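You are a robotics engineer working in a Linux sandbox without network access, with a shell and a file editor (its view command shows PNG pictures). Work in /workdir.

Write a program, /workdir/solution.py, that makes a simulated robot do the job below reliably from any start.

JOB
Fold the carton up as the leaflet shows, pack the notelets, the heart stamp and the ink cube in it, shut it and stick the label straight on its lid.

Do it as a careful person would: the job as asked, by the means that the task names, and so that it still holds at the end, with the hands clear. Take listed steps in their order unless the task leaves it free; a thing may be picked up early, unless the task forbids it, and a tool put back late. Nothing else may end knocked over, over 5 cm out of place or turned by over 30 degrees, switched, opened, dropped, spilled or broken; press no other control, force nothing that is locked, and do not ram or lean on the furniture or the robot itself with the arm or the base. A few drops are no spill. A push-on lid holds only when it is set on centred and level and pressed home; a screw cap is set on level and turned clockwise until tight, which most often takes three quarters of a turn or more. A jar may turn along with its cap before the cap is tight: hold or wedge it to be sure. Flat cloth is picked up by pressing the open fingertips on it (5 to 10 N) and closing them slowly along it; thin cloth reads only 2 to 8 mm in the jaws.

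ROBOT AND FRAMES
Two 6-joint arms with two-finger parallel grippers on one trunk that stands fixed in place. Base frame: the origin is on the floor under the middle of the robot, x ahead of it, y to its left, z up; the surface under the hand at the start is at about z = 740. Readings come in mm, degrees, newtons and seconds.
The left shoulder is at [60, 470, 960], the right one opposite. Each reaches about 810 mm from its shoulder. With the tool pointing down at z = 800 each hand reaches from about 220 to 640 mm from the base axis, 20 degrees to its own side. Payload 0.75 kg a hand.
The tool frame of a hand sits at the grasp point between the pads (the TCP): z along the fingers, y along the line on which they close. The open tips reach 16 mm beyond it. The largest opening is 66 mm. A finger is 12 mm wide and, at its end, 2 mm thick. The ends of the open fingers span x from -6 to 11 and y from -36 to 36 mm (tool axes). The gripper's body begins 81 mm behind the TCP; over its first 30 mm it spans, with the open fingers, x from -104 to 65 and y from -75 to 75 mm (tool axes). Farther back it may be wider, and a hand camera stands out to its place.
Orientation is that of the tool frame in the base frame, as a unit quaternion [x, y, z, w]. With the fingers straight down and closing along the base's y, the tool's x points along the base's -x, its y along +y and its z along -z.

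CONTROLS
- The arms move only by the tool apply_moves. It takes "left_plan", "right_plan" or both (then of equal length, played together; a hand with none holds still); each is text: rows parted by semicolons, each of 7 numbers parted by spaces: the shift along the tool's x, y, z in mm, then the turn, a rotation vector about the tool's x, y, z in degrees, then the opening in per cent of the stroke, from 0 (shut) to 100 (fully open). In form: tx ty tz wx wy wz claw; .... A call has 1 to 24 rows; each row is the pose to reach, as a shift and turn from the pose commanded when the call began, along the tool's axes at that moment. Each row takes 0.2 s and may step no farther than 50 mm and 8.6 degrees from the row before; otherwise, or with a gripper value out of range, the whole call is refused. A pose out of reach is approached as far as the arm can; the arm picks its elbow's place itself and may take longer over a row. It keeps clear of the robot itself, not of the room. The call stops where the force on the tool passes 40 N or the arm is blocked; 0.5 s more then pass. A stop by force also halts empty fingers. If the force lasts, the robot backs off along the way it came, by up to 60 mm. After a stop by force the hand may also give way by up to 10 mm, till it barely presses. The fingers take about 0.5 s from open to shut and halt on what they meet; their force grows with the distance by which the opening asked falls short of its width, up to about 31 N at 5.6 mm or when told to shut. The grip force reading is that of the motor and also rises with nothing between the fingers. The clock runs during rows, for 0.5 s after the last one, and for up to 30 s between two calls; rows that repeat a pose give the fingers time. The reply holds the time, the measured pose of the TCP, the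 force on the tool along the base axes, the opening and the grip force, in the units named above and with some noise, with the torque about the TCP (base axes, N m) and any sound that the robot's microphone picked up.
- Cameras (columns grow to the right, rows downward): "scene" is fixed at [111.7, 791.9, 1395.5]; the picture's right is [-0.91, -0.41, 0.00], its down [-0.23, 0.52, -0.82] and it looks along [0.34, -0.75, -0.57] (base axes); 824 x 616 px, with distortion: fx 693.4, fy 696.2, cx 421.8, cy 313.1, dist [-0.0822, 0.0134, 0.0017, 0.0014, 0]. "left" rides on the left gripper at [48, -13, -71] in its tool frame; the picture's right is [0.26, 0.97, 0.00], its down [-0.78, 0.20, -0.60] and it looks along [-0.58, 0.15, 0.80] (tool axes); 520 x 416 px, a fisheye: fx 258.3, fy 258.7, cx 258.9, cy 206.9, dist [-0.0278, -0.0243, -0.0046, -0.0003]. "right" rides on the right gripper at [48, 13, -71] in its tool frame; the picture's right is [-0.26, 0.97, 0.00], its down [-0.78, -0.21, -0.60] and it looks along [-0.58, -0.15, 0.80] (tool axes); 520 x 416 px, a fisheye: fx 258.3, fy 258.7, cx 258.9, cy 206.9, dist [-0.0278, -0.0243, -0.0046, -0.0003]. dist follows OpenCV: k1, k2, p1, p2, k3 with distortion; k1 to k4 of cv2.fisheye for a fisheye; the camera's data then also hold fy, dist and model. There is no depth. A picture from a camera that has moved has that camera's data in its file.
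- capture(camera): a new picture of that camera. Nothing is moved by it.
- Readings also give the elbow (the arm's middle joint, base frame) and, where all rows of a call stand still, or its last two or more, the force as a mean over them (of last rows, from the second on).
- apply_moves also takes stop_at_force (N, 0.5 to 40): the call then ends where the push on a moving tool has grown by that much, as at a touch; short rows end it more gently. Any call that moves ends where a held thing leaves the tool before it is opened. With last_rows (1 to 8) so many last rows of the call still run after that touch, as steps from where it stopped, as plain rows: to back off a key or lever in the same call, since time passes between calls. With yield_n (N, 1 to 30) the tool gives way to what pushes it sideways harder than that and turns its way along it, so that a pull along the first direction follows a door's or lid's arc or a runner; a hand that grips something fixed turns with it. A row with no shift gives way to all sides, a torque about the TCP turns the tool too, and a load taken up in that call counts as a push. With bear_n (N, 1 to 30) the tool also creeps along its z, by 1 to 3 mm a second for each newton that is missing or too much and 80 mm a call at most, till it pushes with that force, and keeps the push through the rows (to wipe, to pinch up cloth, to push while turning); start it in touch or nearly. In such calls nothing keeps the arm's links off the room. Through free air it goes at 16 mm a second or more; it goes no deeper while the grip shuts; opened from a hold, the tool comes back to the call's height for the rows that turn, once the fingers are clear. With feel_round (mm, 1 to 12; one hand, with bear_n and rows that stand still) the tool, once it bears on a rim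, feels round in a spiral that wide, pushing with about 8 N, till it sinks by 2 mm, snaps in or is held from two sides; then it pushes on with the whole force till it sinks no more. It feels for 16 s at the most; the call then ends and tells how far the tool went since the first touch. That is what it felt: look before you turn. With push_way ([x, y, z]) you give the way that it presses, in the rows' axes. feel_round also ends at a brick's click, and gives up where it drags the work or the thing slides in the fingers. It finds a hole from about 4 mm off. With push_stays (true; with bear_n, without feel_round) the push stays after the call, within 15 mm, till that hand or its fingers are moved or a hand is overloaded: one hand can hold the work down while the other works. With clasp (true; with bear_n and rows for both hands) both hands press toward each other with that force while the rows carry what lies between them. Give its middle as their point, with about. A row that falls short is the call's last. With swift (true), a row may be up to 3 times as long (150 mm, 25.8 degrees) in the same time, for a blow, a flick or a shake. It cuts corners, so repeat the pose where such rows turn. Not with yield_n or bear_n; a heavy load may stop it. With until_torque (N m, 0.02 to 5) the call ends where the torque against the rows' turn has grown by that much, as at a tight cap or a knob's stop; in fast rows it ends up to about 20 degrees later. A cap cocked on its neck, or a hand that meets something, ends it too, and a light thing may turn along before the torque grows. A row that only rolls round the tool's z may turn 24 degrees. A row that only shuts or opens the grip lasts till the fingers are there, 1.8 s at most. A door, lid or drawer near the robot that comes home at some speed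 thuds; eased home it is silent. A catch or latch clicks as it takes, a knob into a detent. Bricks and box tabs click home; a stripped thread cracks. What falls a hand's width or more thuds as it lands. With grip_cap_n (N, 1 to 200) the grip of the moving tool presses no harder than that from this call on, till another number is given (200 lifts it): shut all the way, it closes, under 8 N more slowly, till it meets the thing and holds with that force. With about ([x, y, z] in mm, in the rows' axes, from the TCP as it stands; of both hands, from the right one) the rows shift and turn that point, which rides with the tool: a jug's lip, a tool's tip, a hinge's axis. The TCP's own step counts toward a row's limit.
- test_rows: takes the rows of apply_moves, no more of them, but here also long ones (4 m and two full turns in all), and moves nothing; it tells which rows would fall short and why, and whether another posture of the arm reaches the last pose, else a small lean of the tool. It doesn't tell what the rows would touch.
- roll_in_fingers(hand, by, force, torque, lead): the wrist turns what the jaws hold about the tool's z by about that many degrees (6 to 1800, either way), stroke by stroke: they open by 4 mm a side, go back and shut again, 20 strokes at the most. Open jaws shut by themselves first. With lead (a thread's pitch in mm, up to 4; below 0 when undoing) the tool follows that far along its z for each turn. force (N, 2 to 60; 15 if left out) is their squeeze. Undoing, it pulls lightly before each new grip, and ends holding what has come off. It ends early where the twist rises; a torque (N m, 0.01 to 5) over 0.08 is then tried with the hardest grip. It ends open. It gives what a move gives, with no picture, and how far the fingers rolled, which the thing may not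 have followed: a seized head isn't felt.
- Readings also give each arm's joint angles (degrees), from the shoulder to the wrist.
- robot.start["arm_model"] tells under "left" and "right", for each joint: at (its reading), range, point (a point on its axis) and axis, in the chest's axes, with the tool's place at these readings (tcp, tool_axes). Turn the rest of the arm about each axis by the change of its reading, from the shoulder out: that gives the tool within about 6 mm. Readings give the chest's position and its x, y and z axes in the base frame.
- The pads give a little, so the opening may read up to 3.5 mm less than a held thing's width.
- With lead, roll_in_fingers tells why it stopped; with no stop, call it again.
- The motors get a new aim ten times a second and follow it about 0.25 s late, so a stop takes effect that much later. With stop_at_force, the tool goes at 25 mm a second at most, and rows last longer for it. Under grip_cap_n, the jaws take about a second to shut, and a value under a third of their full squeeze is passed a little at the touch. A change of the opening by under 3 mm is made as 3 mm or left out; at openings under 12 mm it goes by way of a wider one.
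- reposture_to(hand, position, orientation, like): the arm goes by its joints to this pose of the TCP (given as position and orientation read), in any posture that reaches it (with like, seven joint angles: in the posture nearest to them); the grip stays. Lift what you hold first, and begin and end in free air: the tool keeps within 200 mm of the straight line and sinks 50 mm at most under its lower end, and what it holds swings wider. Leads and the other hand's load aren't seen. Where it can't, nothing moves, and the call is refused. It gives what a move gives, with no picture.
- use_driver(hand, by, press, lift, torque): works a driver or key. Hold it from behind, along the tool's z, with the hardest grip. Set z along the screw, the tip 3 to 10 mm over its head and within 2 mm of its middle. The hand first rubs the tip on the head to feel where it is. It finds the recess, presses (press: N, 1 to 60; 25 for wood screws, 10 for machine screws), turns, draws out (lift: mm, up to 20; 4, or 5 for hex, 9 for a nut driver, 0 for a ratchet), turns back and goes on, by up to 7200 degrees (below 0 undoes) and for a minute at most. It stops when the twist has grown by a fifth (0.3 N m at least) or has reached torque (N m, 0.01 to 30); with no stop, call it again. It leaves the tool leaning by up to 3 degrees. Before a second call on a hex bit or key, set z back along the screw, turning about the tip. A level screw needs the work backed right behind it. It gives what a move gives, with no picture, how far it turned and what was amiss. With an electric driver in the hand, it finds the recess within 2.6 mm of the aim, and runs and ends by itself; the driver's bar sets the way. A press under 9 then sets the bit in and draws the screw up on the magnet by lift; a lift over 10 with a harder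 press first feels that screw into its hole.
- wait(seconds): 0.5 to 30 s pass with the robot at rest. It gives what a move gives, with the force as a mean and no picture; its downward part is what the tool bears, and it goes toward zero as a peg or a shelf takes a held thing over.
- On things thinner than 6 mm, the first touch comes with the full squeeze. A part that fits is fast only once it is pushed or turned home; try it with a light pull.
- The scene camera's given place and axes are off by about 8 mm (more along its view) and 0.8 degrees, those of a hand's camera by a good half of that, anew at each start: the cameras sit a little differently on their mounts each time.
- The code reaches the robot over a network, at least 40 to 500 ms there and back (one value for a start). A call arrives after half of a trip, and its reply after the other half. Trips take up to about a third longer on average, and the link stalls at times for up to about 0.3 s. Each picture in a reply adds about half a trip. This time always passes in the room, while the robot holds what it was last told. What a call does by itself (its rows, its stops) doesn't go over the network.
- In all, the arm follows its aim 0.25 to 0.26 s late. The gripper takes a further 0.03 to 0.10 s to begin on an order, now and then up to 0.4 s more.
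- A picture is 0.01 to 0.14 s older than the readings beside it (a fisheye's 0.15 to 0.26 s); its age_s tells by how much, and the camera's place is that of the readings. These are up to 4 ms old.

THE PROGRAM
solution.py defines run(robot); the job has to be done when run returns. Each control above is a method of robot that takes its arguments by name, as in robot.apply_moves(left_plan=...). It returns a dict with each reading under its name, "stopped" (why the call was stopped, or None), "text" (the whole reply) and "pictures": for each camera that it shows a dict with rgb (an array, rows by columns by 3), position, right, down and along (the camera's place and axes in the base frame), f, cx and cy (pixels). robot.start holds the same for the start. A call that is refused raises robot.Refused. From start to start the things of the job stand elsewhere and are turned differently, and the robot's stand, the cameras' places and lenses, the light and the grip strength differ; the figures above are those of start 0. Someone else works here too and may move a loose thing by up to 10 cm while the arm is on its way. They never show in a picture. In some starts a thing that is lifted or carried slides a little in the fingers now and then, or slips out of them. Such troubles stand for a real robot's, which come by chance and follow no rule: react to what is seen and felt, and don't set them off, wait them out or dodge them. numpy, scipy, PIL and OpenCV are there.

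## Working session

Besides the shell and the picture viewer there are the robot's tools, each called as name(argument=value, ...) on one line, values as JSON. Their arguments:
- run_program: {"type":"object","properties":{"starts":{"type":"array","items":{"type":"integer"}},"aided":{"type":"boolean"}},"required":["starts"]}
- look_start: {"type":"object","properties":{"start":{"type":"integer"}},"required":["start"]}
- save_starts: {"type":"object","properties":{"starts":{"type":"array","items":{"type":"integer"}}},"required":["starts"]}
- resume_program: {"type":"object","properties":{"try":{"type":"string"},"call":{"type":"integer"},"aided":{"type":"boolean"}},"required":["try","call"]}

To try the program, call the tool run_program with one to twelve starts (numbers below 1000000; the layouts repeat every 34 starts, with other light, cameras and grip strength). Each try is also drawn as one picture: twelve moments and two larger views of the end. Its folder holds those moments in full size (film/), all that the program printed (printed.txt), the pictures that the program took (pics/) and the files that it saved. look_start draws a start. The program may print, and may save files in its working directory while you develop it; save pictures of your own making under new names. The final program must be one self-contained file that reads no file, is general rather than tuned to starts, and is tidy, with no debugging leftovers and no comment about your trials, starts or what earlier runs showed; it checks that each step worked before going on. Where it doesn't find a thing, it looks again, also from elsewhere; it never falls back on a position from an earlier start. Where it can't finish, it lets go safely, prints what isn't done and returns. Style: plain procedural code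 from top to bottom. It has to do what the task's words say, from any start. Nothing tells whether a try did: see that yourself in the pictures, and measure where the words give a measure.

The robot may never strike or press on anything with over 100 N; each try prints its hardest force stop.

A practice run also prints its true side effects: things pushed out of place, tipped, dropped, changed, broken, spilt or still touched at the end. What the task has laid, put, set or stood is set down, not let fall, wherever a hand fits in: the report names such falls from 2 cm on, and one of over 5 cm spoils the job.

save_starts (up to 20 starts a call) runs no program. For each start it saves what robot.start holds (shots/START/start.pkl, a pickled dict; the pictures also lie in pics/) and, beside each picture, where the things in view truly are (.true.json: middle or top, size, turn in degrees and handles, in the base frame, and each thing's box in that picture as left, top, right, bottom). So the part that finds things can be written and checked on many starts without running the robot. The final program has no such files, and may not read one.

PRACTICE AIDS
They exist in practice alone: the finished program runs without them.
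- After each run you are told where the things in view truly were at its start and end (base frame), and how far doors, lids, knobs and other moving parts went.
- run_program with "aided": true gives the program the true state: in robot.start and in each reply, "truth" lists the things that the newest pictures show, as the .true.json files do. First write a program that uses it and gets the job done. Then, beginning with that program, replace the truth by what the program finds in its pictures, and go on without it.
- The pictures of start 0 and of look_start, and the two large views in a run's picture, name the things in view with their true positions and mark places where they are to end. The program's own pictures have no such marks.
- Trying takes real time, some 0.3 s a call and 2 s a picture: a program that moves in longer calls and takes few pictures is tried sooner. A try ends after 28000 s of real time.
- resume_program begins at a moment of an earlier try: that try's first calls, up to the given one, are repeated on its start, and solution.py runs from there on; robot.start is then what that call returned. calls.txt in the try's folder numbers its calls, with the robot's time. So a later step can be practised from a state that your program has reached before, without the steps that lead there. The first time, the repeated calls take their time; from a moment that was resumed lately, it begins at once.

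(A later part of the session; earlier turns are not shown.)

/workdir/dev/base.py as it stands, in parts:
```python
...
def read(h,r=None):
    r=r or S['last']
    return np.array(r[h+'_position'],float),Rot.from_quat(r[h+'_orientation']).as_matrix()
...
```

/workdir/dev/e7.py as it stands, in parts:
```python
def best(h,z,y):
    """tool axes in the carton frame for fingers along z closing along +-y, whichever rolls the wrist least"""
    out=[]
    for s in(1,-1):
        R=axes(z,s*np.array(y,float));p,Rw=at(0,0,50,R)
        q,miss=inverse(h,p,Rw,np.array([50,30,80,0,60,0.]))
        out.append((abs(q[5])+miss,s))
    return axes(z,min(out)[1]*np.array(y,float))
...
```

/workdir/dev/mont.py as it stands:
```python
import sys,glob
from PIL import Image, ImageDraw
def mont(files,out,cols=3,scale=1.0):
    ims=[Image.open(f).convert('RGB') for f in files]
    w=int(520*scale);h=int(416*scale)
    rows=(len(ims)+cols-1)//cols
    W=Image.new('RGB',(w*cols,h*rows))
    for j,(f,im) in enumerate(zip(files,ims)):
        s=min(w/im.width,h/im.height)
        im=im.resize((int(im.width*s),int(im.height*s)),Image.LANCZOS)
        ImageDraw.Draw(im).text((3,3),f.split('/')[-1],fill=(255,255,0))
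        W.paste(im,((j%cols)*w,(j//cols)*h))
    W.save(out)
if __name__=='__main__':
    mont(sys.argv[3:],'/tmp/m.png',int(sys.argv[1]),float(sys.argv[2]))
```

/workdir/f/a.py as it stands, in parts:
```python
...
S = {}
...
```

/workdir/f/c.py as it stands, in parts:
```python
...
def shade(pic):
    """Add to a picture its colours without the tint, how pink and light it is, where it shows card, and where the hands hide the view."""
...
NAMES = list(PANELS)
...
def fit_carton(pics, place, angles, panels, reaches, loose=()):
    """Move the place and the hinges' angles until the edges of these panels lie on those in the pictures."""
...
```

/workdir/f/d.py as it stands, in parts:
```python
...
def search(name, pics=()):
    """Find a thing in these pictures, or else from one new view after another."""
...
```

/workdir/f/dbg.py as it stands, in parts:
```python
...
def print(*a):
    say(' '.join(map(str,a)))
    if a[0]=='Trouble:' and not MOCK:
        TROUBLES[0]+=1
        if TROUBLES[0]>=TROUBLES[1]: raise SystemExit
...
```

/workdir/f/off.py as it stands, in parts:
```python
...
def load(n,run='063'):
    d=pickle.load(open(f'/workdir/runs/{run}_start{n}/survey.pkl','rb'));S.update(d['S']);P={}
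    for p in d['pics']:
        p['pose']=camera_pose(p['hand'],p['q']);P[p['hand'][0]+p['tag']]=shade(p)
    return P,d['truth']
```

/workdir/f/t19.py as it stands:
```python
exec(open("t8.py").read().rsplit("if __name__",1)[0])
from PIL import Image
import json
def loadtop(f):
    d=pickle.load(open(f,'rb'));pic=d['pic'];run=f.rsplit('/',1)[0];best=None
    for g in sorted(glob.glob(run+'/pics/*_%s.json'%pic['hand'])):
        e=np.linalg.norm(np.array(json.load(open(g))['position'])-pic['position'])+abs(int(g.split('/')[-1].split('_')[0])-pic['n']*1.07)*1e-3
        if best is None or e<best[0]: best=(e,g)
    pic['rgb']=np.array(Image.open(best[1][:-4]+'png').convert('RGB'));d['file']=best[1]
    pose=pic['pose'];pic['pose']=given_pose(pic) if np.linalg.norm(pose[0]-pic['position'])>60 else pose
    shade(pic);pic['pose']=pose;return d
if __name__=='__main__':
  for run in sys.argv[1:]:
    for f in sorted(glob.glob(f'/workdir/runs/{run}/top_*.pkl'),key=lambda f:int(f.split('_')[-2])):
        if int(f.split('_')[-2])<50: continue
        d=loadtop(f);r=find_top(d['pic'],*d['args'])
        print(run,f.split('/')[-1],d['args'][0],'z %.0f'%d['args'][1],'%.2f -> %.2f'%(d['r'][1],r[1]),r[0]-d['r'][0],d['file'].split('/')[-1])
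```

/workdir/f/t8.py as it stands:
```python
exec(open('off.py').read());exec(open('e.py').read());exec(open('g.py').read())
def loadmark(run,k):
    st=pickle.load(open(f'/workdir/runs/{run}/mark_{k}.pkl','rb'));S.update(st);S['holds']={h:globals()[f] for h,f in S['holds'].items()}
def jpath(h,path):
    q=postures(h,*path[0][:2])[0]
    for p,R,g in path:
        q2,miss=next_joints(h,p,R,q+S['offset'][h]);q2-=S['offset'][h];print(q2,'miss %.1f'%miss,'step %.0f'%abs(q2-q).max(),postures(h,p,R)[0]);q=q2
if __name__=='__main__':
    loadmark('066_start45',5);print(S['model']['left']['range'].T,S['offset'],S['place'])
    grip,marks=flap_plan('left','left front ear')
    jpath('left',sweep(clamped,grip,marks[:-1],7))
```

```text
end call 713 t 1314

start 166: the program ran to its end; ended at 1652 s after 833 calls; force stops 0; side effects: none; picture: runs/079_start166/film.png
truly, at the start (base frame, mm): carton middle [259.0, 106.0, 741.0], turned -78.0 degrees; notelets middle [563.0, -322.0, 755.0], turned 78.0 degrees; carton inside top [263.0, 107.0, 742.0], turned -78.0 degrees; heart stamp middle [479.0, -287.0, 757.0], turned 67.0 degrees; ink cube middle [398.0, -280.0, 755.0], turned 80.0 degrees; label middle [345.0, 430.0, 815.0], turned -100.0 degrees; carton back wall middle [328.0, 121.0, 741.0], turned to -0.0 degrees (shut 90.0, open 0.0); carton lid middle [397.0, 136.0, 741.0], turned to -0.0 degrees (shut 90.0, open 0.0); carton left back ear middle [307.0, 212.0, 741.0], turned to 0.0 degrees (shut 90.0, open 0.0); carton right back ear middle [346.0, 30.0, 741.0], turned to 0.0 degrees (shut 90.0, open 0.0); carton left lid wing middle [379.0, 220.0, 741.0], turned to 0.0 degrees (shut 90.0, open 0.0); carton right lid wing middle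 [416.0, 53.0, 741.0], turned to 0.0 degrees (shut 90.0, open 0.0); carton right inner wall middle [292.0, -45.0, 741.0], turned to -0.0 degrees (shut 90.0, open 0.0); carton left outer wall middle [237.0, 205.0, 741.0], turned to -0.0 degrees (shut 90.0, open 0.0); carton right outer wall middle [281.0, 8.0, 741.0], turned to -0.0 degrees (shut 90.0, open 0.0); carton tuck flap middle [462.0, 150.0, 741.0], turned to -0.0 degrees (shut 90.0, open 0.0)
truly, at the end (base frame, mm): carton middle [316.0, 43.0, 741.0], turned -71.0 degrees; notelets middle [313.0, 72.0, 751.0], turned 109.0 degrees; carton inside top [320.0, 45.0, 742.0], turned -71.0 degrees; heart stamp middle [340.0, 25.0, 753.0], turned 111.0 degrees; ink cube middle [304.0, 13.0, 751.0], turned 110.0 degrees; label middle [345.0, 430.0, 815.0], turned -100.0 degrees; carton left lid wing middle [322.0, 119.0, 838.0], turned to 84.2 degrees (shut 90.0, open 0.0); label feeder middle [393.0, 421.0, 777.0], turned -100.0 degrees; carton tuck flap middle [344.0, 53.0, 884.0], turned to 85.3 degrees (shut 90.0, open 0.0); carton left wall top middle [292.0, 113.0, 791.0], turned to 85.3 degrees (shut 90.0, open 0.0); carton lid middle [362.0, 59.0, 836.0], turned to -3.9 degrees (shut 90.0, open 0.0); gift box parts board middle [481.0, -298.0, 743.0], turned 74.0 degrees; carton left back ear middle [317.0, 121.0, 764.0], turned to 89.4 degrees (shut 90.0, open 0.0); carton left outer wall middle [292.0, 115.0, 766.0], turned to 89.5 degrees (shut 90.0, open 0.0); carton left inner wall middle [293.0, 110.0, 767.0], turned to 93.8 degrees (shut 90.0, open 0.0); carton right lid wing middle [370.0, -16.0, 838.0], turned to 70.6 degrees (shut 90.0, open 0.0)
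truly, parts that move: carton back wall turns from 90 (shut) to 0 (open) degrees: -0 at the start, -0.7 to 97.4 on the way, 90.5 at the end; carton lid turns from 90 (shut) to 0 (open) degrees: -0 at the start, -73.2 to 24.7 on the way, -3.9 at the end; carton left back ear turns from 90 (shut) to 0 (open) degrees: 0 at the start, -70.9 to 146.6 on the way, 89.4 at the end; carton right back ear turns from 90 (shut) to 0 (open) degrees: 0 at the start, -70.9 to 148.4 on the way, 89.4 at the end; carton left lid wing turns from 90 (shut) to 0 (open) degrees: 0 at the start, -10 to 145.3 on the way, 84.2 at the end; carton right lid wing turns from 90 (shut) to 0 (open) degrees: 0 at the start, -2.2 to 146.3 on the way, 70.6 at the end; carton right inner wall turns from 90 (shut) to 0 (open) degrees: -0 at the start, -0 to 107.4 on the way, 83 at the end; carton left outer wall turns from 90 (shut) to 0 (open) degrees: -0 at the start, -12.8 to 90.1 on the way, 89.5 at the end
Trouble: the carton does not look as it should
Trouble: the carton does not look as it should
Trouble: the carton does not look as it should
Trouble: the carton does not look as it should
Trouble: the carton does not look as it should
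Not done: shutting the lid; sticking the label on; pressing the label down
end call 833 t 1652

start 167: the program ran to its end; ended at 1566 s after 849 calls; force stops 0; side effects: none; picture: runs/079_start167/film.png
truly, at the start (base frame, mm): carton middle [363.0, 65.0, 741.0], turned -106.0 degrees; notelets middle [319.0, -192.0, 756.0], turned -67.0 degrees; carton inside top [367.0, 64.0, 742.0], turned -106.0 degrees; heart stamp middle [408.0, -172.0, 758.0], turned -78.0 degrees; ink cube middle [478.0, -131.0, 757.0], turned -65.0 degrees; label middle [402.0, 399.0, 815.0], turned -60.0 degrees; carton left wall top middle [397.0, 189.0, 741.0], turned to -0.0 degrees (shut 90.0, open 0.0); carton left inner wall middle [405.0, 214.0, 741.0], turned to -0.0 degrees (shut 90.0, open 0.0); carton left front ear middle [321.0, 173.0, 741.0], turned to -0.0 degrees (shut 90.0, open 0.0); carton left outer wall middle [390.0, 162.0, 741.0], turned to -0.0 degrees (shut 90.0, open 0.0); carton left back ear middle [455.0, 136.0, 741.0], turned to 0.0 degrees (shut 90.0, open 0.0); carton right inner wall middle [322.0, -84.0, 741.0], turned to -0.0 degrees (shut 90.0, open 0.0); carton right wall top middle [329.0, -58.0, 741.0], turned to -0.0 degrees (shut 90.0, open 0.0); gift box parts board middle [400.0, -164.0, 744.0], turned -71.0 degrees; carton front wall middle [295.0, 84.0, 741.0], turned to -0.0 degrees (shut 90.0, open 0.0); carton right outer wall middle [336.0, -32.0, 741.0], turned to -0.0 degrees (shut 90.0, open 0.0)
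truly, at the end (base frame, mm): carton inside top [391.0, 76.0, 742.0], turned -67.0 degrees; label middle [397.0, 60.0, 790.0], turned -67.0 degrees; carton left wall top middle [359.0, 143.0, 791.0], turned to 87.8 degrees (shut 90.0, open 0.0); label feeder middle [444.0, 423.0, 777.0], turned -60.0 degrees; carton left outer wall middle [358.0, 145.0, 766.0], turned to 89.4 degrees (shut 90.0, open 0.0); carton left lid wing middle [361.0, 137.0, 771.0], turned to 88.8 degrees (shut 90.0, open 0.0); carton left inner wall middle [360.0, 140.0, 767.0], turned to 91.3 degrees (shut 90.0, open 0.0); gift box parts board middle [400.0, -164.0, 743.0], turned -71.0 degrees; carton lid middle [388.0, 75.0, 789.0], turned to 91.4 degrees (shut 90.0, open 0.0); carton back wall middle [429.0, 92.0, 766.0], turned to 91.2 degrees (shut 90.0, open 0.0); carton tuck flap middle [347.0, 58.0, 765.0], turned to 88.1 degrees (shut 90.0, open 0.0); carton front wall middle [345.0, 57.0, 766.0], turned to 89.3 degrees (shut 90.0, open 0.0); carton right wall top middle [416.0, 7.0, 791.0], turned to 89.0 degrees (shut 90.0, open 0.0); carton right lid wing middle [413.0, 12.0, 771.0], turned to 88.8 degrees (shut 90.0, open 0.0); carton right inner wall middle [415.0, 9.0, 767.0], turned to 90.2 degrees (shut 90.0, open 0.0); carton right outer wall middle [417.0, 5.0, 766.0], turned to 89.4 degrees (shut 90.0, open 0.0)
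truly, parts that move: carton left wall top turns from 90 (shut) to 0 (open) degrees: -0 at the start, -1.9 to 91.8 on the way, 87.8 at the end; carton left inner wall turns from 90 (shut) to 0 (open) degrees: -0 at the start, -0 to 108.6 on the way, 91.3 at the end; carton left front ear turns from 90 (shut) to 0 (open) degrees: -0 at the start, -26 to 145.4 on the way, 89.4 at the end; carton left outer wall turns from 90 (shut) to 0 (open) degrees: -0 at the start, -9.7 to 90.1 on the way, 89.4 at the end; carton left back ear turns from 90 (shut) to 0 (open) degrees: 0 at the start, -58.3 to 148.6 on the way, 89.4 at the end; carton right inner wall turns from 90 (shut) to 0 (open) degrees: -0 at the start, -0.2 to 106.3 on the way, 90.2 at the end; carton right wall top turns from 90 (shut) to 0 (open) degrees: -0 at the start, -1.7 to 103.2 on the way, 89 at the end; carton front wall turns from 90 (shut) to 0 (open) degrees: -0 at the start, -1.5 to 151.7 on the way, 89.3 at the end
end call 849 t 1566

start 168: the program ran to its end; ended at 1381 s after 894 calls; force stops 2, the hardest at 40 N; side effects: none; picture: runs/079_start168/film.png
truly, at the start (base frame, mm): carton middle [341.0, 63.0, 741.0], turned -100.0 degrees; notelets middle [334.0, -409.0, 755.0], turned -51.0 degrees; carton inside top [345.0, 63.0, 742.0], turned -100.0 degrees; heart stamp middle [414.0, -365.0, 757.0], turned -62.0 degrees; ink cube middle [470.0, -307.0, 755.0], turned -49.0 degrees; label middle [363.0, 347.0, 815.0], turned -97.0 degrees; gift box parts board middle [404.0, -360.0, 743.0], turned -55.0 degrees; carton back wall middle [411.0, 51.0, 741.0], turned to -0.0 degrees (shut 90.0, open 0.0); carton front wall middle [272.0, 76.0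, 741.0], turned to 0.0 degrees (shut 90.0, open 0.0); carton left outer wall middle [359.0, 163.0, 741.0], turned to -0.0 degrees (shut 90.0, open 0.0); carton right outer wall middle [323.0, -36.0, 741.0], turned to -0.0 degrees (shut 90.0, open 0.0); carton left back ear middle [426.0, 143.0, 741.0], turned to 0.0 degrees (shut 90.0, open 0.0); carton left front ear middle [289.0, 167.0, 741.0], turned to -0.0 degrees (shut 90.0, open 0.0); carton right back ear middle [393.0, -40.0, 741.0], turned to 0.0 degrees (shut 90.0, open 0.0); carton right front ear middle [256.0, -16.0, 741.0], turned to -0.0 degrees (shut 90.0, open 0.0); carton left wall top middle [364.0, 190.0, 741.0], turned to -0.0 degrees (shut 90.0, open 0.0)
truly, at the end (base frame, mm): carton middle [455.0, -10.0, 741.0], turned -89.0 degrees; notelets middle [334.0, -409.0, 755.0], turned -51.0 degrees; carton inside top [459.0, -10.0, 742.0], turned -89.0 degrees; heart stamp middle [414.0, -365.0, 757.0], turned -62.0 degrees; ink cube middle [470.0, -307.0, 755.0], turned -49.0 degrees; label middle [363.0, 347.0, 815.0], turned -97.0 degrees; label feeder middle [411.0, 341.0, 777.0], turned -97.0 degrees; gift box parts board middle [404.0, -360.0, 743.0], turned -55.0 degrees; carton right inner wall middle [457.0, -162.0, 762.0], turned to 12.3 degrees (shut 90.0, open 0.0); carton right wall top middle [457.0, -137.0, 752.0], turned to 1.0 degrees (shut 90.0, open 0.0); carton right front ear middle [421.0, -87.0, 769.0], turned to 81.2 degrees (shut 90.0, open 0.0); carton left wall top middle [453.0, 89.0, 787.0], turned to 39.2 degrees (shut 90.0, open 0.0); carton left inner wall middle [453.0, 66.0, 799.0], turned to 56.2 degrees (shut 90.0, open 0.0); carton right outer wall middle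 [456.0, -110.0, 746.0], turned to 11.5 degrees (shut 90.0, open 0.0); carton right lid wing middle [558.0, -94.0, 814.0], turned to -0.7 degrees (shut 90.0, open 0.0); carton left front ear middle [418.0, 65.0, 769.0], turned to 84.4 degrees (shut 90.0, open 0.0)
truly, parts that move: carton back wall turns from 90 (shut) to 0 (open) degrees: -0 at the start, -0 to 95.2 on the way, 68.5 at the end; carton front wall turns from 90 (shut) to 0 (open) degrees: 0 at the start, -0.9 to 156.3 on the way, 71.2 at the end; carton left outer wall turns from 90 (shut) to 0 (open) degrees: -0 at the start, -10.2 to 109.7 on the way, 61.5 at the end; carton right outer wall turns from 90 (shut) to 0 (open) degrees: -0 at the start, -11.9 to 90.5 on the way, 11.5 at the end; carton left back ear turns from 90 (shut) to 0 (open) degrees: 0 at the start, -39.9 to 146.4 on the way, 84.7 at the end; carton left front ear turns from 90 (shut) to 0 (open) degrees: -0 at the start, -38 to 143.6 on the way, 84.4 at the end; carton right back ear turns from 90 (shut) to 0 (open) degrees: 0 at the start, -41.8 to 148.6 on the way, 85 at the end; carton right front ear turns from 90 (shut) to 0 (open) degrees: -0 at the start, -38.6 to 140.5 on the way, 81.2 at the end
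Trouble: the left inner wall does not click home
Trouble: the left inner wall does not click home
Trouble: stopped in row 4 (left hand): the force on the tool passed its limit at 40 N (the readings are from a
Trouble: the left inner wall does not click home
Trouble: stopped in row 6 (left hand): the force on the tool passed its limit at 40 N (the readings are from a
Not done: rolling in the left side; rolling in the right side; folding the right wing; folding the left wing; 
end call 894 t 1381

start 169: the program ran to its end; ended at 1359 s after 781 calls; force stops 0; side effects: none; picture: runs/079_start169/film.png
truly, at the start (base frame, mm): carton middle [330.0, -121.0, 741.0], turned -61.0 degrees; notelets middle [442.0, -373.0, 755.0], turned 109.0 degrees; carton inside top [333.0, -119.0, 742.0], turned -61.0 degrees; heart stamp middle [352.0, -387.0, 757.0], turned 98.0 degrees; ink cube middle [279.0, -423.0, 755.0], turned 111.0 degrees; label middle [300.0, 298.0, 815.0], turned -71.0 degrees; carton left outer wall middle [281.0, -33.0, 741.0], turned to -0.0 degrees (shut 90.0, open 0.0); carton left wall top middle [268.0, -9.0, 741.0], turned to -0.0 degrees (shut 90.0, open 0.0); carton left inner wall middle [255.0, 15.0, 741.0], turned to -0.0 degrees (shut 90.0, open 0.0); carton left front ear middle [224.0, -73.0, 741.0], turned to -0.0 degrees (shut 90.0, open 0.0); carton left back ear middle [346.0, -6.0, 741.0], turned to 0.0 degrees (shut 90.0, open 0.0); carton front wall middle [268.0, -155.0, 741.0], turned to 0.0 degrees (shut 90.0, open 0.0); carton back wall middle [392.0, -86.0, 741.0], turned to -0.0 degrees (shut 90.0, open 0.0); carton left lid wing middle [413.0, 23.0, 741.0], turned to 0.0 degrees (shut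 90.0, open 0.0); gift box parts board middle [360.0, -396.0, 743.0], turned 105.0 degrees; carton lid middle [453.0, -53.0, 741.0], turned to -0.0 degrees (shut 90.0, open 0.0)
truly, at the end (base frame, mm): carton inside top [364.0, 41.0, 742.0], turned -100.0 degrees; label middle [369.0, 21.0, 791.0], turned -100.0 degrees; label feeder middle [345.0, 313.0, 777.0], turned -71.0 degrees; gift box parts board middle [360.0, -396.0, 743.0], turned 105.0 degrees; carton left wall top middle [373.0, 115.0, 791.0], turned to 92.3 degrees (shut 90.0, open 0.0); carton left outer wall middle [374.0, 117.0, 766.0], turned to 89.5 degrees (shut 90.0, open 0.0); carton left lid wing middle [372.0, 109.0, 771.0], turned to 88.8 degrees (shut 90.0, open 0.0); carton left inner wall middle [373.0, 112.0, 767.0], turned to 86.8 degrees (shut 90.0, open 0.0); carton lid middle [360.0, 42.0, 789.0], turned to 91.4 degrees (shut 90.0, open 0.0); carton right wall top middle [347.0, -31.0, 791.0], turned to 89.0 degrees (shut 90.0, open 0.0); carton front wall middle [314.0, 50.0, 766.0], turned to 89.3 degrees (shut 90.0, open 0.0); carton tuck flap middle [316.0, 50.0, 765.0], turned to 88.0 degrees (shut 90.0, open 0.0); carton right outer wall middle [347.0, -33.0, 766.0], turned to 89.4 degrees (shut 90.0, open 0.0); carton right lid wing middle [348.0, -25.0, 771.0], turned to 88.8 degrees (shut 90.0, open 0.0); carton right inner wall middle [347.0, -28.0, 767.0], turned to 90.2 degrees (shut 90.0, open 0.0); carton back wall middle [405.0, 34.0, 766.0], turned to 91.2 degrees (shut 90.0, open 0.0)
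truly, parts that move: carton left outer wall turns from 90 (shut) to 0 (open) degrees: -0 at the start, -15.8 to 90.5 on the way, 89.5 at the end; carton left wall top turns from 90 (shut) to 0 (open) degrees: -0 at the start, -2.4 to 101.3 on the way, 92.3 at the end; carton left inner wall turns from 90 (shut) to 0 (open) degrees: -0 at the start, -0 to 107 on the way, 86.8 at the end; carton left front ear turns from 90 (shut) to 0 (open) degrees: -0 at the start, -41.8 to 141 on the way, 89.4 at the end; carton left back ear turns from 90 (shut) to 0 (open) degrees: 0 at the start, -62 to 147.6 on the way, 89.4 at the end; carton front wall turns from 90 (shut) to 0 (open) degrees: 0 at the start, -1.5 to 158 on the way, 89.3 at the end; carton back wall turns from 90 (shut) to 0 (open) degrees: -0 at the start, -0.6 to 96.1 on the way, 91.2 at the end; carton left lid wing turns from 90 (shut) to 0 (open) degrees: 0 at the start, 0 to 145.5 on the way, 88.8 at the end
end call 781 t 1359

start 170: the program ran to its end; ended at 1234 s after 700 calls; force stops 0; side effects: none; picture: runs/079_start170/film.png
truly, at the start (base frame, mm): carton middle [304.0, 48.0, 741.0], turned -75.0 degrees; notelets middle [573.0, -256.0, 755.0], turned 103.0 degrees; carton inside top [308.0, 49.0, 742.0], turned -75.0 degrees; heart stamp middle [482.0, -260.0, 757.0], turned 92.0 degrees; ink cube middle [406.0, -288.0, 755.0], turned 105.0 degrees; label middle [405.0, 385.0, 815.0], turned -53.0 degrees; carton left back ear middle [346.0, 156.0, 741.0], turned to 0.0 degrees (shut 90.0, open 0.0); carton left outer wall middle [277.0, 145.0, 741.0], turned to -0.0 degrees (shut 90.0, open 0.0); carton back wall middle [372.0, 67.0, 741.0], turned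 to -0.0 degrees (shut 90.0, open 0.0); carton left wall top middle [270.0, 172.0, 741.0], turned to -0.0 degrees (shut 90.0, open 0.0); carton left lid wing middle [418.0, 168.0, 741.0], turned to 0.0 degrees (shut 90.0, open 0.0); carton left inner wall middle [263.0, 197.0, 741.0], turned to -0.0 degrees (shut 90.0, open 0.0); carton lid middle [440.0, 86.0, 741.0], turned to -0.0 degrees (shut 90.0, open 0.0); carton left front ear middle [212.0, 119.0, 741.0], turned to -0.0 degrees (shut 90.0, open 0.0); carton front wall middle [236.0, 29.0, 741.0], turned to 0.0 degrees (shut 90.0, open 0.0); carton right back ear middle [395.0, -23.0, 741.0], turned to 0.0 degrees (shut 90.0, open 0.0)
truly, at the end (base frame, mm): carton inside top [382.0, 15.0, 742.0], turned -68.0 degrees; label middle [385.0, -4.0, 790.0], turned -68.0 degrees; label feeder middle [443.0, 414.0, 777.0], turned -53.0 degrees; gift box parts board middle [489.0, -269.0, 743.0], turned 99.0 degrees; carton left wall top middle [351.0, 82.0, 791.0], turned to 90.1 degrees (shut 90.0, open 0.0); carton left outer wall middle [350.0, 84.0, 766.0], turned to 89.4 degrees (shut 90.0, open 0.0); carton left lid wing middle [353.0, 77.0, 771.0], turned to 88.8 degrees (shut 90.0, open 0.0); carton left inner wall middle [352.0, 80.0, 767.0], turned to 89.0 degrees (shut 90.0, open 0.0); carton right wall top middle [405.0, -55.0, 791.0], turned to 89.6 degrees (shut 90.0, open 0.0); carton right outer wall middle [406.0, -57.0, 766.0], turned to 89.4 degrees (shut 90.0, open 0.0); carton right lid wing middle [403.0, -50.0, 771.0], turned to 88.8 degrees (shut 90.0, open 0.0); carton right inner wall middle [404.0, -52.0, 767.0], turned to 89.6 degrees (shut 90.0, open 0.0); carton lid middle [378.0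, 14.0, 789.0], turned to 91.3 degrees (shut 90.0, open 0.0); carton back wall middle [420.0, 30.0, 766.0], turned to 91.2 degrees (shut 90.0, open 0.0); carton front wall middle [335.0, -3.0, 766.0], turned to 89.3 degrees (shut 90.0, open 0.0); carton tuck flap middle [337.0, -3.0, 765.0], turned to 88.1 degrees (shut 90.0, open 0.0)
truly, parts that move: carton left back ear turns from 90 (shut) to 0 (open) degrees: 0 at the start, -69.1 to 148 on the way, 89.4 at the end; carton left outer wall turns from 90 (shut) to 0 (open) degrees: -0 at the start, -12.5 to 90.5 on the way, 89.4 at the end; carton back wall turns from 90 (shut) to 0 (open) degrees: -0 at the start, -0.2 to 96.4 on the way, 91.2 at the end; carton left wall top turns from 90 (shut) to 0 (open) degrees: -0 at the start, -2.6 to 93.4 on the way, 90.1 at the end; carton left lid wing turns from 90 (shut) to 0 (open) degrees: 0 at the start, -28.8 to 145.1 on the way, 88.8 at the end; carton left inner wall turns from 90 (shut) to 0 (open) degrees: -0 at the start, -0 to 107.4 on the way, 89 at the end; carton lid turns from 90 (shut) to 0 (open) degrees: -0 at the start, -72.8 to 91.5 on the way, 91.3 at the end; carton left front ear turns from 90 (shut) to 0 (open) degrees: -0 at the start, -46.6 to 139.5 on the way, 89.4 at the end
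end call 700 t 1234

start 171: the program ran to its end; ended at 1556 s after 903 calls; force stops 0; side effects: none; picture: runs/079_start171/film.png
truly, at the start (base frame, mm): carton middle [343.0, -11.0, 741.0], turned -101.0 degrees; notelets middle [610.0, -423.0, 755.0], turned 49.0 degrees; carton inside top [347.0, -12.0, 742.0], turned -101.0 degrees; heart stamp middle [553.0, -352.0, 757.0], turned 38.0 degrees; ink cube middle [486.0, -307.0, 755.0], turned 51.0 degrees; label middle [391.0, 385.0, 815.0], turned -68.0 degrees; carton front wall middle [274.0, 2.0, 741.0], turned to 0.0 degrees (shut 90.0, open 0.0); carton left front ear middle [293.0, 93.0, 741.0], turned to -0.0 degrees (shut 90.0, open 0.0); carton left outer wall middle [363.0, 88.0, 741.0], turned to -0.0 degrees (shut 90.0, open 0.0); carton left wall top middle [368.0, 115.0, 741.0], turned to -0.0 degrees (shut 90.0, open 0.0); carton right front ear middle [258.0, -89.0, 741.0], turned to -0.0 degrees (shut 90.0, open 0.0); carton back wall middle [413.0, -25.0, 741.0], turned to -0.0 degrees (shut 90.0, open 0.0); carton left inner wall middle [373.0, 141.0, 741.0], turned to -0.0 degrees (shut 90.0, open 0.0); carton right outer wall middle [324.0, -110.0, 741.0], turned to -0.0 degrees (shut 90.0, open 0.0); carton right inner wall middle [314.0, -163.0, 741.0], turned to -0.0 degrees (shut 90.0, open 0.0); carton left back ear middle [429.0, 67.0, 741.0], turned to 0.0 degrees (shut 90.0, open 0.0)
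truly, at the end (base frame, mm): carton middle [319.0, 59.0, 741.0], turned -67.0 degrees; notelets middle [317.0, 88.0, 751.0], turned 115.0 degrees; carton inside top [323.0, 60.0, 742.0], turned -67.0 degrees; heart stamp middle [351.0, 44.0, 753.0], turned 116.0 degrees; ink cube middle [320.0, 29.0, 751.0], turned 112.0 degrees; label middle [391.0, 385.0, 815.0], turned -68.0 degrees; carton left lid wing middle [318.0, 138.0, 838.0], turned to 71.4 degrees (shut 90.0, open 0.0); carton tuck flap middle [344.0, 70.0, 883.0], turned to 85.5 degrees (shut 90.0, open 0.0); label feeder middle [435.0, 403.0, 777.0], turned -68.0 degrees; carton lid middle [363.0, 77.0, 836.0], turned to -2.1 degrees (shut 90.0, open 0.0); carton left wall top middle [290.0, 127.0, 791.0], turned to 95.6 degrees (shut 90.0, open 0.0); carton left back ear middle [314.0, 137.0, 764.0], turned to 89.4 degrees (shut 90.0, open 0.0); carton left outer wall middle [289.0, 129.0, 766.0], turned to 89.5 degrees (shut 90.0, open 0.0); carton left inner wall middle [291.0, 124.0, 766.0], turned to 83.5 degrees (shut 90.0, open 0.0); carton back wall middle [361.0, 77.0, 766.0], turned to 90.2 degrees (shut 90.0, open 0.0); carton right lid wing middle [373.0, 6.0, 838.0], turned to 83.5 degrees (shut 90.0, open 0.0)
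truly, parts that move: carton front wall turns from 90 (shut) to 0 (open) degrees: 0 at the start, -1.7 to 156.2 on the way, 89.5 at the end; carton left front ear turns from 90 (shut) to 0 (open) degrees: -0 at the start, -38 to 141.9 on the way, 89.4 at the end; carton left outer wall turns from 90 (shut) to 0 (open) degrees: -0 at the start, -12.8 to 90.5 on the way, 89.5 at the end; carton left wall top turns from 90 (shut) to 0 (open) degrees: -0 at the start, -2.2 to 98.6 on the way, 95.6 at the end; carton right front ear turns from 90 (shut) to 0 (open) degrees: -0 at the start, -37.1 to 139.4 on the way, 89.4 at the end; carton back wall turns from 90 (shut) to 0 (open) degrees: -0 at the start, -0 to 98.6 on the way, 90.2 at the end; carton left inner wall turns from 90 (shut) to 0 (open) degrees: -0 at the start, -0 to 108.7 on the way, 83.5 at the end; carton right outer wall turns from 90 (shut) to 0 (open) degrees: -0 at the start, -12.7 to 90.5 on the way, 89.4 at the end
Trouble: the heart stamp has been moved
Trouble: the lid does not stay shut
Trouble: the lid does not stay shut
Trouble: the lid does not stay shut
Trouble: the lid does not stay shut
Trouble: the lid does not stay shut
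Not done: shutting the lid; sticking the label on; pressing the label down
end call 897 t 1556
```

```bash
cd /workdir/runs; for n in 164 166 171 165; do echo == $n; awk '/#19 /,/Trouble|#20/' 079_start$n/log.txt | sed "s/[][']//g" | sed -E 's/  +/ /g; s/shut_lid, //; s/ f ?-?[0-9]+\. ?-?[0-9]+\. ?(-?[0-9]+)\./ fz\1/g' | grep -v "look, look\|width for\|touch\|back_off\|drag" | cut -c1-150 | tail -21; done
```

```text
== 164
 650 travel r75.5 -8.6 39.9 e 0.2 -0.1 -0. w5.8 g18 fz4 
 651 go l-16. 83.7 90.6 e-1. 1.2 -0.6 w66.0 g0 fz3 r75.4 -8.6 39.9 e 0.2 -0. -0. w5.8 g18 fz4 
 652 shut_lid l-17.1 16. 128.5 e-2.1 1.5 -1.4 w48.1 g0 fz1 r75.3 -8.5 39.9 e0. 0. 0. w5.8 g18 fz5 
 653 fold_under l-15.6 12.1 113.9 e-0.6 -3.8 -4.2 w31.4 g1 fz-1 r75.3 -8.5 39.8 e 0. 0. -0.1 w5.8 g18 fz3 
 654 fold_under l-15.4 14.6 111.9 e-0.4 -4. -3.2 w23.9 g1 fz1 r75.3 -8.5 39.8 e 0. 0. -0.1 w5.8 g18 fz4 
 655 fold_under l-15.4 14.9 112. e-0.4 -3.7 -3.1 w23.9 g1 fz1 r75.3 -8.5 39.8 e 0. 0. -0.1 w5.8 g18 fz4 
 656 shut_lid l-16.2 3.2 103.4 e-1.2 -1.7 -3.8 w24.1 g2 fz0 r75.3 -8.5 39.8 e 0. 0. -0.1 w5.8 g17 fz4 
 657 release, press l-16.6 3.3 103.4 e-1.6 -1.5 -3.8 w24.1 g2 fz-1 r75.2 -8. 40.4 e-0.1 0.6 0.6 w5.8 g18 fz-2 
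 658 release l-12.8 0.6 113.6 e 2.2 -4.3 6.4 w23.8 g1 fz2 r110.2 -30.6 81.1 e-0.8 2.2 3.2 w35.8 g0 fz-4 
 659 release, visit, travel l-14. 2. 112.8 e 1. -2.8 5.6 w23.9 g1 fz2 
 660 shut_lid l-17.5 -21.7 60.9 e-2.5 0.4 -2.4 w26.0 g2 fz6 
 661 shut_lid l-19.2 -42.9 64.1 e-4.2 -0. -5.6 w57.6 g0 fz-3 
 662 shut_lid l-17.4 -41.1 53.1 e-2.4 4.4 1.6 w58.2 g1 fz15 
 663 wait l-17.2 -40.6 52.7 e-2.2 4.9 1.2 w58.1 g1 fz13 
 664 press l-17.1 -39.5 53. e0. 1.1 0.3 w57.6 g0 fz0 
 665 shut_lid l-17.9 -38.7 113. e-0.8 0.8 -0. w57.6 g0 fz-5 
 666 observe, visit, travel 
 669 observe, visit, travel l-147.9 -28.7 131.4 e2.1 1.2 1.3 w65.6 g0 fz1 
 672 observe, visit, travel 
 674 l q0.55 304 -5 -71 eNone li 4/nan
Trouble: the lid does not stay shut
== 166
 768 travel r73.2 -9.3 36.4 e 0.2 -0.1 -0.1 w5.8 g20 fz3 
 769 go l-14.1 83.5 89.6 e 0.9 -1.1 0.3 w65.6 g0 fz3 r73.2 -9.3 36.4 e 0.3 -0.2 -0.1 w5.8 g20 fz4 
 770 shut_lid l-15.8 16.9 129.5 e-0.8 2.3 -0.4 w47.6 g0 fz1 r73.1 -9.6 36.4 e 0.2 -0.4 -0.1 w5.8 g20 fz4 
 771 fold_under l-15.5 13. 116. e-0.5 -2.8 -2.2 w31.6 g1 fz0 r73.2 -9.6 36.4 e 0.3 -0.5 -0.1 w5.8 g20 fz3 
 772 fold_under l-14.6 14.1 113.6 e 0.4 -4.5 -1.6 w23.1 g0 fz0 r73.2 -9.7 36.4 e 0.3 -0.5 -0.1 w5.8 g20 fz4 
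 773 fold_under l-14.7 14.1 113.7 e 0.3 -4.5 -1.5 w23.1 g1 fz-1 r73.2 -9.7 36.4 e 0.3 -0.5 -0.1 w5.8 g20 fz4 
 774 shut_lid l-15.7 9.5 109.7 e-0.7 4.6 2.5 w23.5 g2 fz2 r73.1 -9.7 36.4 e 0.1 -0.6 -0.1 w5.8 g21 fz4 
 775 release, press l-15.9 9.4 109.7 e-0.9 4.5 2.5 w23.5 g2 fz1 r73.4 -9.7 36.2 e 0.3 -0. -0.2 w5.8 g20 fz-3 
 776 release l-13.1 1.4 110.4 e 1.9 -3.5 3.2 w23.1 g1 fz0 r110. -33.4 74.3 e1.2 1.2 0.6 w36.7 g0 fz-4 
 777 release, visit, travel l-14. 1.8 110. e 1. -3. 2.8 w23.1 g1 fz1 
 778 shut_lid l-15.7 -11.2 68.3 e-0.7 10.9 5.1 w21.1 g7 fz4 
 779 shut_lid l-17.8 -42.8 67.7 e-2.8 0. -2.1 w58.5 g0 fz-2 
 780 shut_lid l-19. -43.5 54.7 e-4. 2. 3.3 w58.5 g0 fz18 
 781 wait l-17.7 -43.2 54.8 e-2.7 2.3 3.3 w58.5 g0 fz17 
 782 press l-17.9 -43.2 55.7 e-0.2 -0.1 0.9 w58.5 g0 fz-1 
 783 shut_lid l-17.7 -43.1 115.9 e0.2 0.2 0.2 w58.5 g0 fz-5 
 784 observe, visit, travel 
 787 observe, visit, travel l-147.7 -29.1 132.5 e2.2 0.7 2.3 w65.6 g0 fz-1 
 790 observe, visit, travel 
 792 l q0.14 377 73 -71 eNone li 90/nan
Trouble: the carton does not look as it should
== 171
 648 travel r 74.7 -11.1 39.5 e 0.2 -0.1 -0.2 w5.9 g20 fz3 
 649 go l-15.7 79. 93.9 e-0.7 -0.6 0.3 w65.9 g0 fz4 r 74.7 -11.1 39.5 e 0.2 -0.1 -0.2 w5.9 g20 fz3 
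 650 shut_lid l-16. 16.3 128.6 e-1. 1.8 -1.3 w48.1 g0 fz1 r 74.8 -11.4 39.5 e 0.2 -0.3 -0.2 w5.9 g20 fz4 
 651 fold_under l-15.5 12.2 113.9 e-0.5 -3.6 -4.3 w31.4 g1 fz0 r 74.9 -11.3 39.4 e 0.3 -0.2 -0.3 w5.9 g21 fz3 
 652 fold_under l-14.7 13.7 111.2 e 0.3 -4.9 -4. w25.6 g1 fz0 r 74.9 -11.3 39.5 e 0.3 -0.2 -0.2 w5.9 g20 fz4 
 653 fold_under l-14.8 14. 111.3 e 0.2 -4.5 -3.8 w25.6 g1 fz-1 r 74.9 -11.3 39.5 e 0.3 -0.2 -0.2 w5.9 g20 fz4 
 654 shut_lid l-16.3 6.5 105.1 e-1.3 1.6 -2.1 w25.3 g2 fz0 r 74.5 -11.6 39.5 e 0. -0.5 -0.2 w5.9 g21 fz4 
 655 release, press l-16.5 6.7 105.1 e-1.5 1.9 -2.1 w25.3 g2 fz-0 r 74.5 -11.5 39.8 e-0. 0.1 0.3 w5.9 g20 fz-2 
 656 release l-12.4 -0.1 111.8 e 2.6 -4.9 4.6 w25.1 g0 fz2 r110.8 -35.1 80.1 e1. 1.2 2.8 w36.9 g0 fz-4 
 657 release, visit, travel l-13. 0. 111.5 e 2. -4.9 4.3 w25.1 g0 fz1 
 658 shut_lid l-14.8 -7. 71.2 e 0.2 15.1 8. w26.2 g8 fz12 
 659 shut_lid l-17.9 -42. 66.1 e-2.9 0.8 -3.6 w58.3 g0 fz-3 
 660 shut_lid l-18.1 -42.6 54.8 e-3.1 2.9 3.3 w58.5 g1 fz18 
 661 wait l-17.3 -42.5 54.6 e-2.3 3. 3.2 w58.7 g1 fz18 
 662 press l-16.5 -42.1 55.2 e0.8 0.4 0.6 w58.3 g0 fz2 
 663 shut_lid l-16.2 -42. 114.5 e 0.3 0.1 -0.7 w58.3 g0 fz-5 
 664 observe, visit, travel 
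 667 observe, visit, travel l-149.4 -28.7 130.3 e0.4 1.1 0.2 w65.9 g0 fz1 
 670 observe, visit, travel 
 672 l q0.87 330 18 -71 eNone li 2/nan
Trouble: the lid does not stay shut
== 165
 620 l q0.85 380 52 -71 eNone li -38/nan tu 60/nan
 626 l q0.85 380 54 -72 eNone li -38/nan tu 61/nan
 627 travel r73.3 -9.1 37.8 e 0.3 -0.4 -0.1 w5.8 g18 fz4 
 628 go l-15. 77.1 95.9 e 0. -1.7 1.6 w65.8 g0 fz4 r73.4 -9.1 37.8 e 0.4 -0.4 -0.1 w5.8 g18 fz3 
 629 shut_lid l-16.7 16.7 130.6 e-1.7 2.2 0.7 w47.8 g0 fz2 r73.3 -9.2 37.8 e 0.3 -0.5 -0.1 w5.8 g18 fz4 
 630 fold_under l-15.2 11.6 114.4 e-0.2 -4.2 -3.8 w31.7 g0 fz1 r73.4 -9.3 37.8 e 0.4 -0.6 -0.1 w5.8 g18 fz3 
 631 fold_under l-14.9 12.3 111.5 e 0.1 -6.3 -3.6 w25.0 g1 fz0 r73.4 -9.3 37.8 e 0.4 -0.6 -0.1 w5.8 g18 fz4 
 632 fold_under l-15.1 12.6 111.6 e-0.1 -6. -3.5 w25.0 g1 fz-2 r73.4 -9.3 37.9 e 0.4 -0.6 0. w5.8 g19 fz3 
 633 shut_lid l-17.1 3.9 104.1 e-2.1 -1. -3.2 w25.6 g2 fz-0 r72.6 -9.7 37.6 e-0.4 -1. -0.3 w5.8 g19 fz3 
 634 release, press l-17.4 3.9 104.2 e-2.4 -0.9 -3. w23.0 g2 fz-2 r72.3 -9.6 37.9 e-0.2 0. 0.3 w5.8 g18 fz-3 
 635 release l-14.8 0.3 109.4 e 0.2 -4.6 2.2 w23.4 g1 fz2 r109.1 -34.2 76.2 e1.3 0.2 0.7 w35.8 g0 fz-4 
 636 release, visit, travel l-15.2 0.4 109.3 e-0.2 -4.5 2.1 w23.4 g1 fz1 
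 637 shut_lid l-14.8 -24.5 60.3 e 0.2 -2.4 -3. w23.7 g2 fz5 
 638 shut_lid l-16.1 -39.3 68. e-1.1 3.6 -1.7 w58.1 g0 fz-1 
 639 shut_lid l-19.4 -45.2 50. e-4.4 0.3 -1.4 w57.9 g0 fz12 
 640 wait l-19.1 -45.2 50. e-4.1 0.3 -1.4 w57.9 g0 fz12 
 641 press l-18.8 -45. 50.2 e0.3 0.2 0.2 w57.9 g0 fz-0 
 642 shut_lid l-16.5 -44.5 108.7 e 2.3 0.5 -1.5 w57.9 g0 fz-4 
 643 observe, visit, travel 
 645 l q0.81 364 51 -71 eNone li 85/nan
#20 stick_label call 645 t 1189
```

```bash
cd /workdir/runs; python3 - <<'E'
import pickle,glob,re
for n in range(160,172):
    r=f'079_start{n}';L=open(r+'/log.txt').read()
    m=re.search(r'#14 .* call (\d+)',L)
    if not m: continue
    a=int(m[1]);b=int(re.search(r'#19 .* call (\d+)',L)[1]);out=[]
    for f in sorted(glob.glob(r+'/trk_*.pkl'),key=lambda f:int(f.split('_')[-1][:-4])):
        k=int(f.split('_')[-1][:-4])
        if a-1<=k<b+90:
            A=pickle.load(open(f,'rb'))['fit'][1];out.append('%s%.0f/%.0f'%('|' if k>b else '',A['left wing'],A['right wing']))
    print(n,' '.join(out))
E
grep -h "wing" 079_start17[01]/log.txt | head
```

```text
160 1/84 1/83 1/83 86/83 86/85 86/84 86/83 86/83 87/83 86/84 86/84 86/84 |86/84 |87/85 |87/85 |87/85 |87/85
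161 -2/86 -1/86 -1/85 -1/84 23/84 86/83 85/86 85/86 85/85 85/85 84/85 84/86 |85/86 |84/86 |85/84 |85/84 |85/84 |85/84 |85/84 |85/84
162 0/85 0/85 0/85 86/84 86/85 86/84 85/83 85/83 86/83 86/83 87/83 87/83 |87/83 |87/83 |87/83 |87/83 |87/83
163 -1/86 -0/85 -0/85 85/85 87/85 86/83 86/83 86/82 86/82 87/82 87/82 87/83 |87/81 |87/81 |87/81 |87/81 |87/81 |87/81 |87/81
164 1/86 1/86 1/85 1/84 21/84 86/84 86/83 86/82 86/82 85/82 86/81 86/81 87/82 86/82 |87/82 |87/82 |87/82 |86/82 |86/82 |86/81 |86/81 |86/79 |86/79 |86/78 |86/78 |85/78
165 2/85 1/84 -0/84 86/83 87/85 88/84 88/83 88/83 88/83 88/83 87/83 87/84 |88/84 |87/84 |87/84 |87/84 |87/84 |87/84 |87/84
166 0/86 0/86 0/86 86/86 86/85 86/83 87/81 87/80 87/80 86/80 86/80 86/79 |86/77 |86/77 |86/76 |86/76 |86/76 |86/76 |86/76 |86/76 |85/76 |85/76 |86/76 |85/76 |86/76 |86/76 |86/76 |86/76 |86/76 |86/76 |86/76
167 4/86 6/85 6/85 86/85 85/86 84/85 83/84 83/84 84/84 85/85 86/85 86/86 |86/86 |86/85 |85/85 |85/85 |85/85 |85/85 |85/85
169 5/85 6/87 6/85 6/84 5/84 86/83 86/86 86/87 87/86 85/86 84/86 84/86 |85/86 |84/86 |85/84 |85/84 |85/84 |85/84 |85/84 |85/84 |85/84
170 -12/86 -11/86 -11/85 86/85 85/86 86/85 86/85 86/84 86/85 86/85 86/85 86/85 |87/85 |87/85 |87/85 |87/85 |87/85 |87/85
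171 1/86 1/85 19/85 86/85 85/85 83/84 82/83 81/83 82/83 81/83 81/84 82/84 82/85 |82/85 |83/85 |82/85 |82/85 |82/85 |81/85 |82/84 |82/84 |82/83 |82/84 |82/83 |83/83
#13 fold_flap right wing call 426 t 733
#14 fold_flap left wing call 459 t 799
#13 fold_flap right wing call 432 t 733
#14 fold_flap left wing call 465 t 798
```

```bash
cd /workdir/runs; python3 /workdir/dev/mont.py 3 1 $(ls 079_start171/pics/*.png | awk -F'[/_]' '$4>660 && $4<740' | tail -6) ; ls 079_start171/pics/*.png | awk -F'[/_]' '$4>560 && $4<740 {printf "%s_%s ",$4,$5}'
```

```text
570_left.png 573_left.png 579_left.png 591_left.png 597_right.png 600_right.png 606_left.png 612_right.png 618_right.png 622_right.png 625_right.png 634_left.png 637_right.png 640_right.png 648_left.png 654_right.png 659_right.png 663_right.png 666_right.png 673_left.png 679_right.png 685_right.png 688_left.png 699_right.png 703_left.png 709_left.png 729_left.png 732_left.png 735_left.png 
```

View /tmp/m.png

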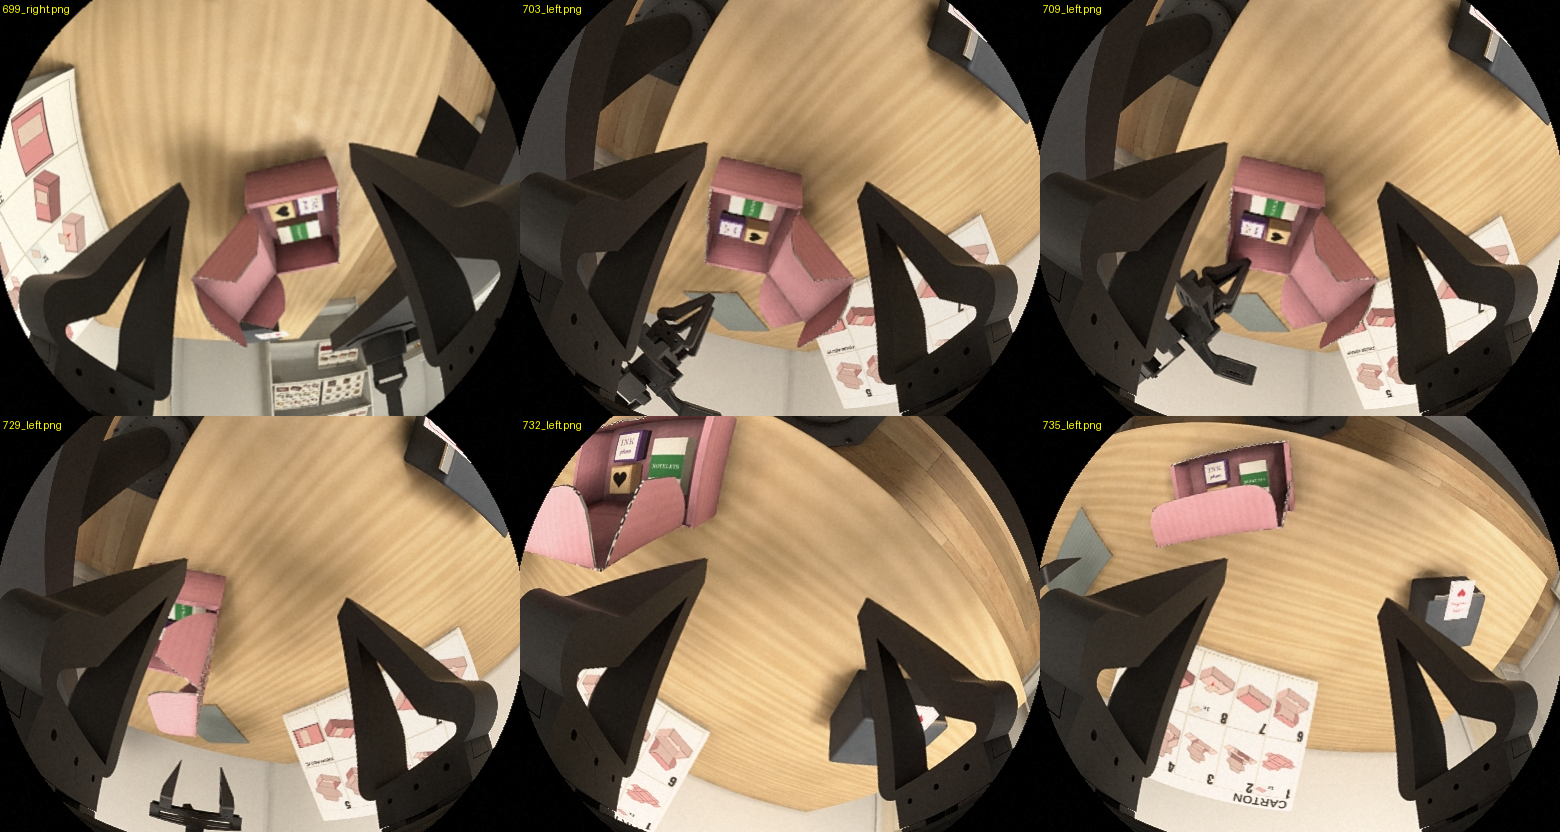

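```bash
cd /workdir/f; cat > t27.py <<'E'
exec(open("t19.py").read().rsplit("if __name__",1)[0])
import re
def loadtrk(f):
    d=pickle.load(open(f,'rb'));d['pic'].setdefault('n',int(f.split('_')[-1][:-4]));S['tint']={};pickle.dump(d,open('/tmp/x.pkl','wb'))
    pic=d['pic'];run=f.rsplit('/',1)[0];best=None
    for g in sorted(glob.glob(run+'/pics/*_%s.json'%pic['hand'])):
        e=np.linalg.norm(np.array(json.load(open(g))['position'])-pic['position'])+abs(int(g.split('/')[-1].split('_')[0])-pic['n']*1.07)*1e-3
        if best is None or e<best[0]: best=(e,g)
    pic['rgb']=np.array(Image.open(best[1][:-4]+'png').convert('RGB'));d['file']=best[1];shade(pic);return d
if __name__=='__main__':
  for n,w in [(166,'right wing'),(171,'left wing'),(164,'right wing'),(165,'right wing')]:
    r=f'/workdir/runs/079_start{n}';L=open(r+'/log.txt').read();C={int(k):int(c) for k,c in re.findall(r'#(\d+) .* call (\d+)',L)};out=[]
    for f in sorted(glob.glob(r+'/trk_*.pkl'),key=lambda f:int(f.split('_')[-1][:-4])):
        k=int(f.split('_')[-1][:-4])
        if C[13+(w[0]=='l')]+20<k<C[19]+110:
            d=loadtrk(f);place,A,q=d['fit']
            for _ in range(4): place,A,q=fit_carton([d['pic']],place,A,np.ones(len(NAMES),bool),(6,4,3),[w])
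            out.append('#%d:%d%s %.0f'%(max(s for s in C if C[s]<k),k,d['pic']['hand'][0],A[w]))
    print(n,w,'  '.join(out))
E
python3 t27.py
```

```text
166 right wing #13:577r -1  #13:587r -1  #13:602r 87  #14:608l 83  #14:618l 85  #14:632l 83  #15:638l 81  #15:649r 77  #15:653l 68  #15:659l 68  #15:670l 62  #16:685l 73  #17:710l 76  #18:733l 62  #19:747r 72  #19:758l 58  #19:761l 58  #19:767l 59  #19:786l 76  #19:789l 76  #19:792l 65  #19:798l 76  #19:801l 76  #19:804l 84  #19:807l 76  #19:810l 76  #19:813l 55  #19:816l 76  #19:819l 76  #19:822l 76  #19:825l 76  #19:828l 76  #19:831l 89
171 left wing #14:495l 90  #15:501r 69  #15:512l 80  #15:515l 80  #15:521l 80  #15:532l 82  #16:547l 80  #17:574l 82  #17:587l 82  #18:612l 82  #19:626l 83  #19:637r 89  #19:641l 82  #19:647l 81  #19:666l 82  #19:669l 74  #19:672l 84  #19:678l 82  #19:681l 83  #19:692r 66  #19:696l 82  #19:702l 86  #19:721l 83  #19:724l 79
164 right wing #13:477r 86  #14:483l 75  #14:494r 84  #14:498l 77  #14:508l 77  #14:522l 77  #15:528l 75  #15:539r 82  #15:543l 75  #15:549l 76  #15:560l 77  #16:576l 80  #17:603l 83  #18:628l 83  #19:643l 79  #19:649l 79  #19:668l 82  #19:671l 82  #19:674l 78  #19:680l 70  #19:683l 67  #19:694r 73  #19:698l 64  #19:704l 61  #19:723l 78  #19:726l 78  #19:735l 66  #19:738l 64
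165 right wing #13:459r 89  #14:465l 76  #14:475l 73  #14:489l 73  #15:495r 86  #15:506l 76  #15:509l 76  #15:515l 74  #15:526l 84  #16:542l 84  #17:567l 85  #18:593l 85  #19:606r 85  #19:617l 80  #19:620l 84  #19:626l 84  #19:645l 84  #20:664r 82  #21:678r 84  #21:705l 84
```

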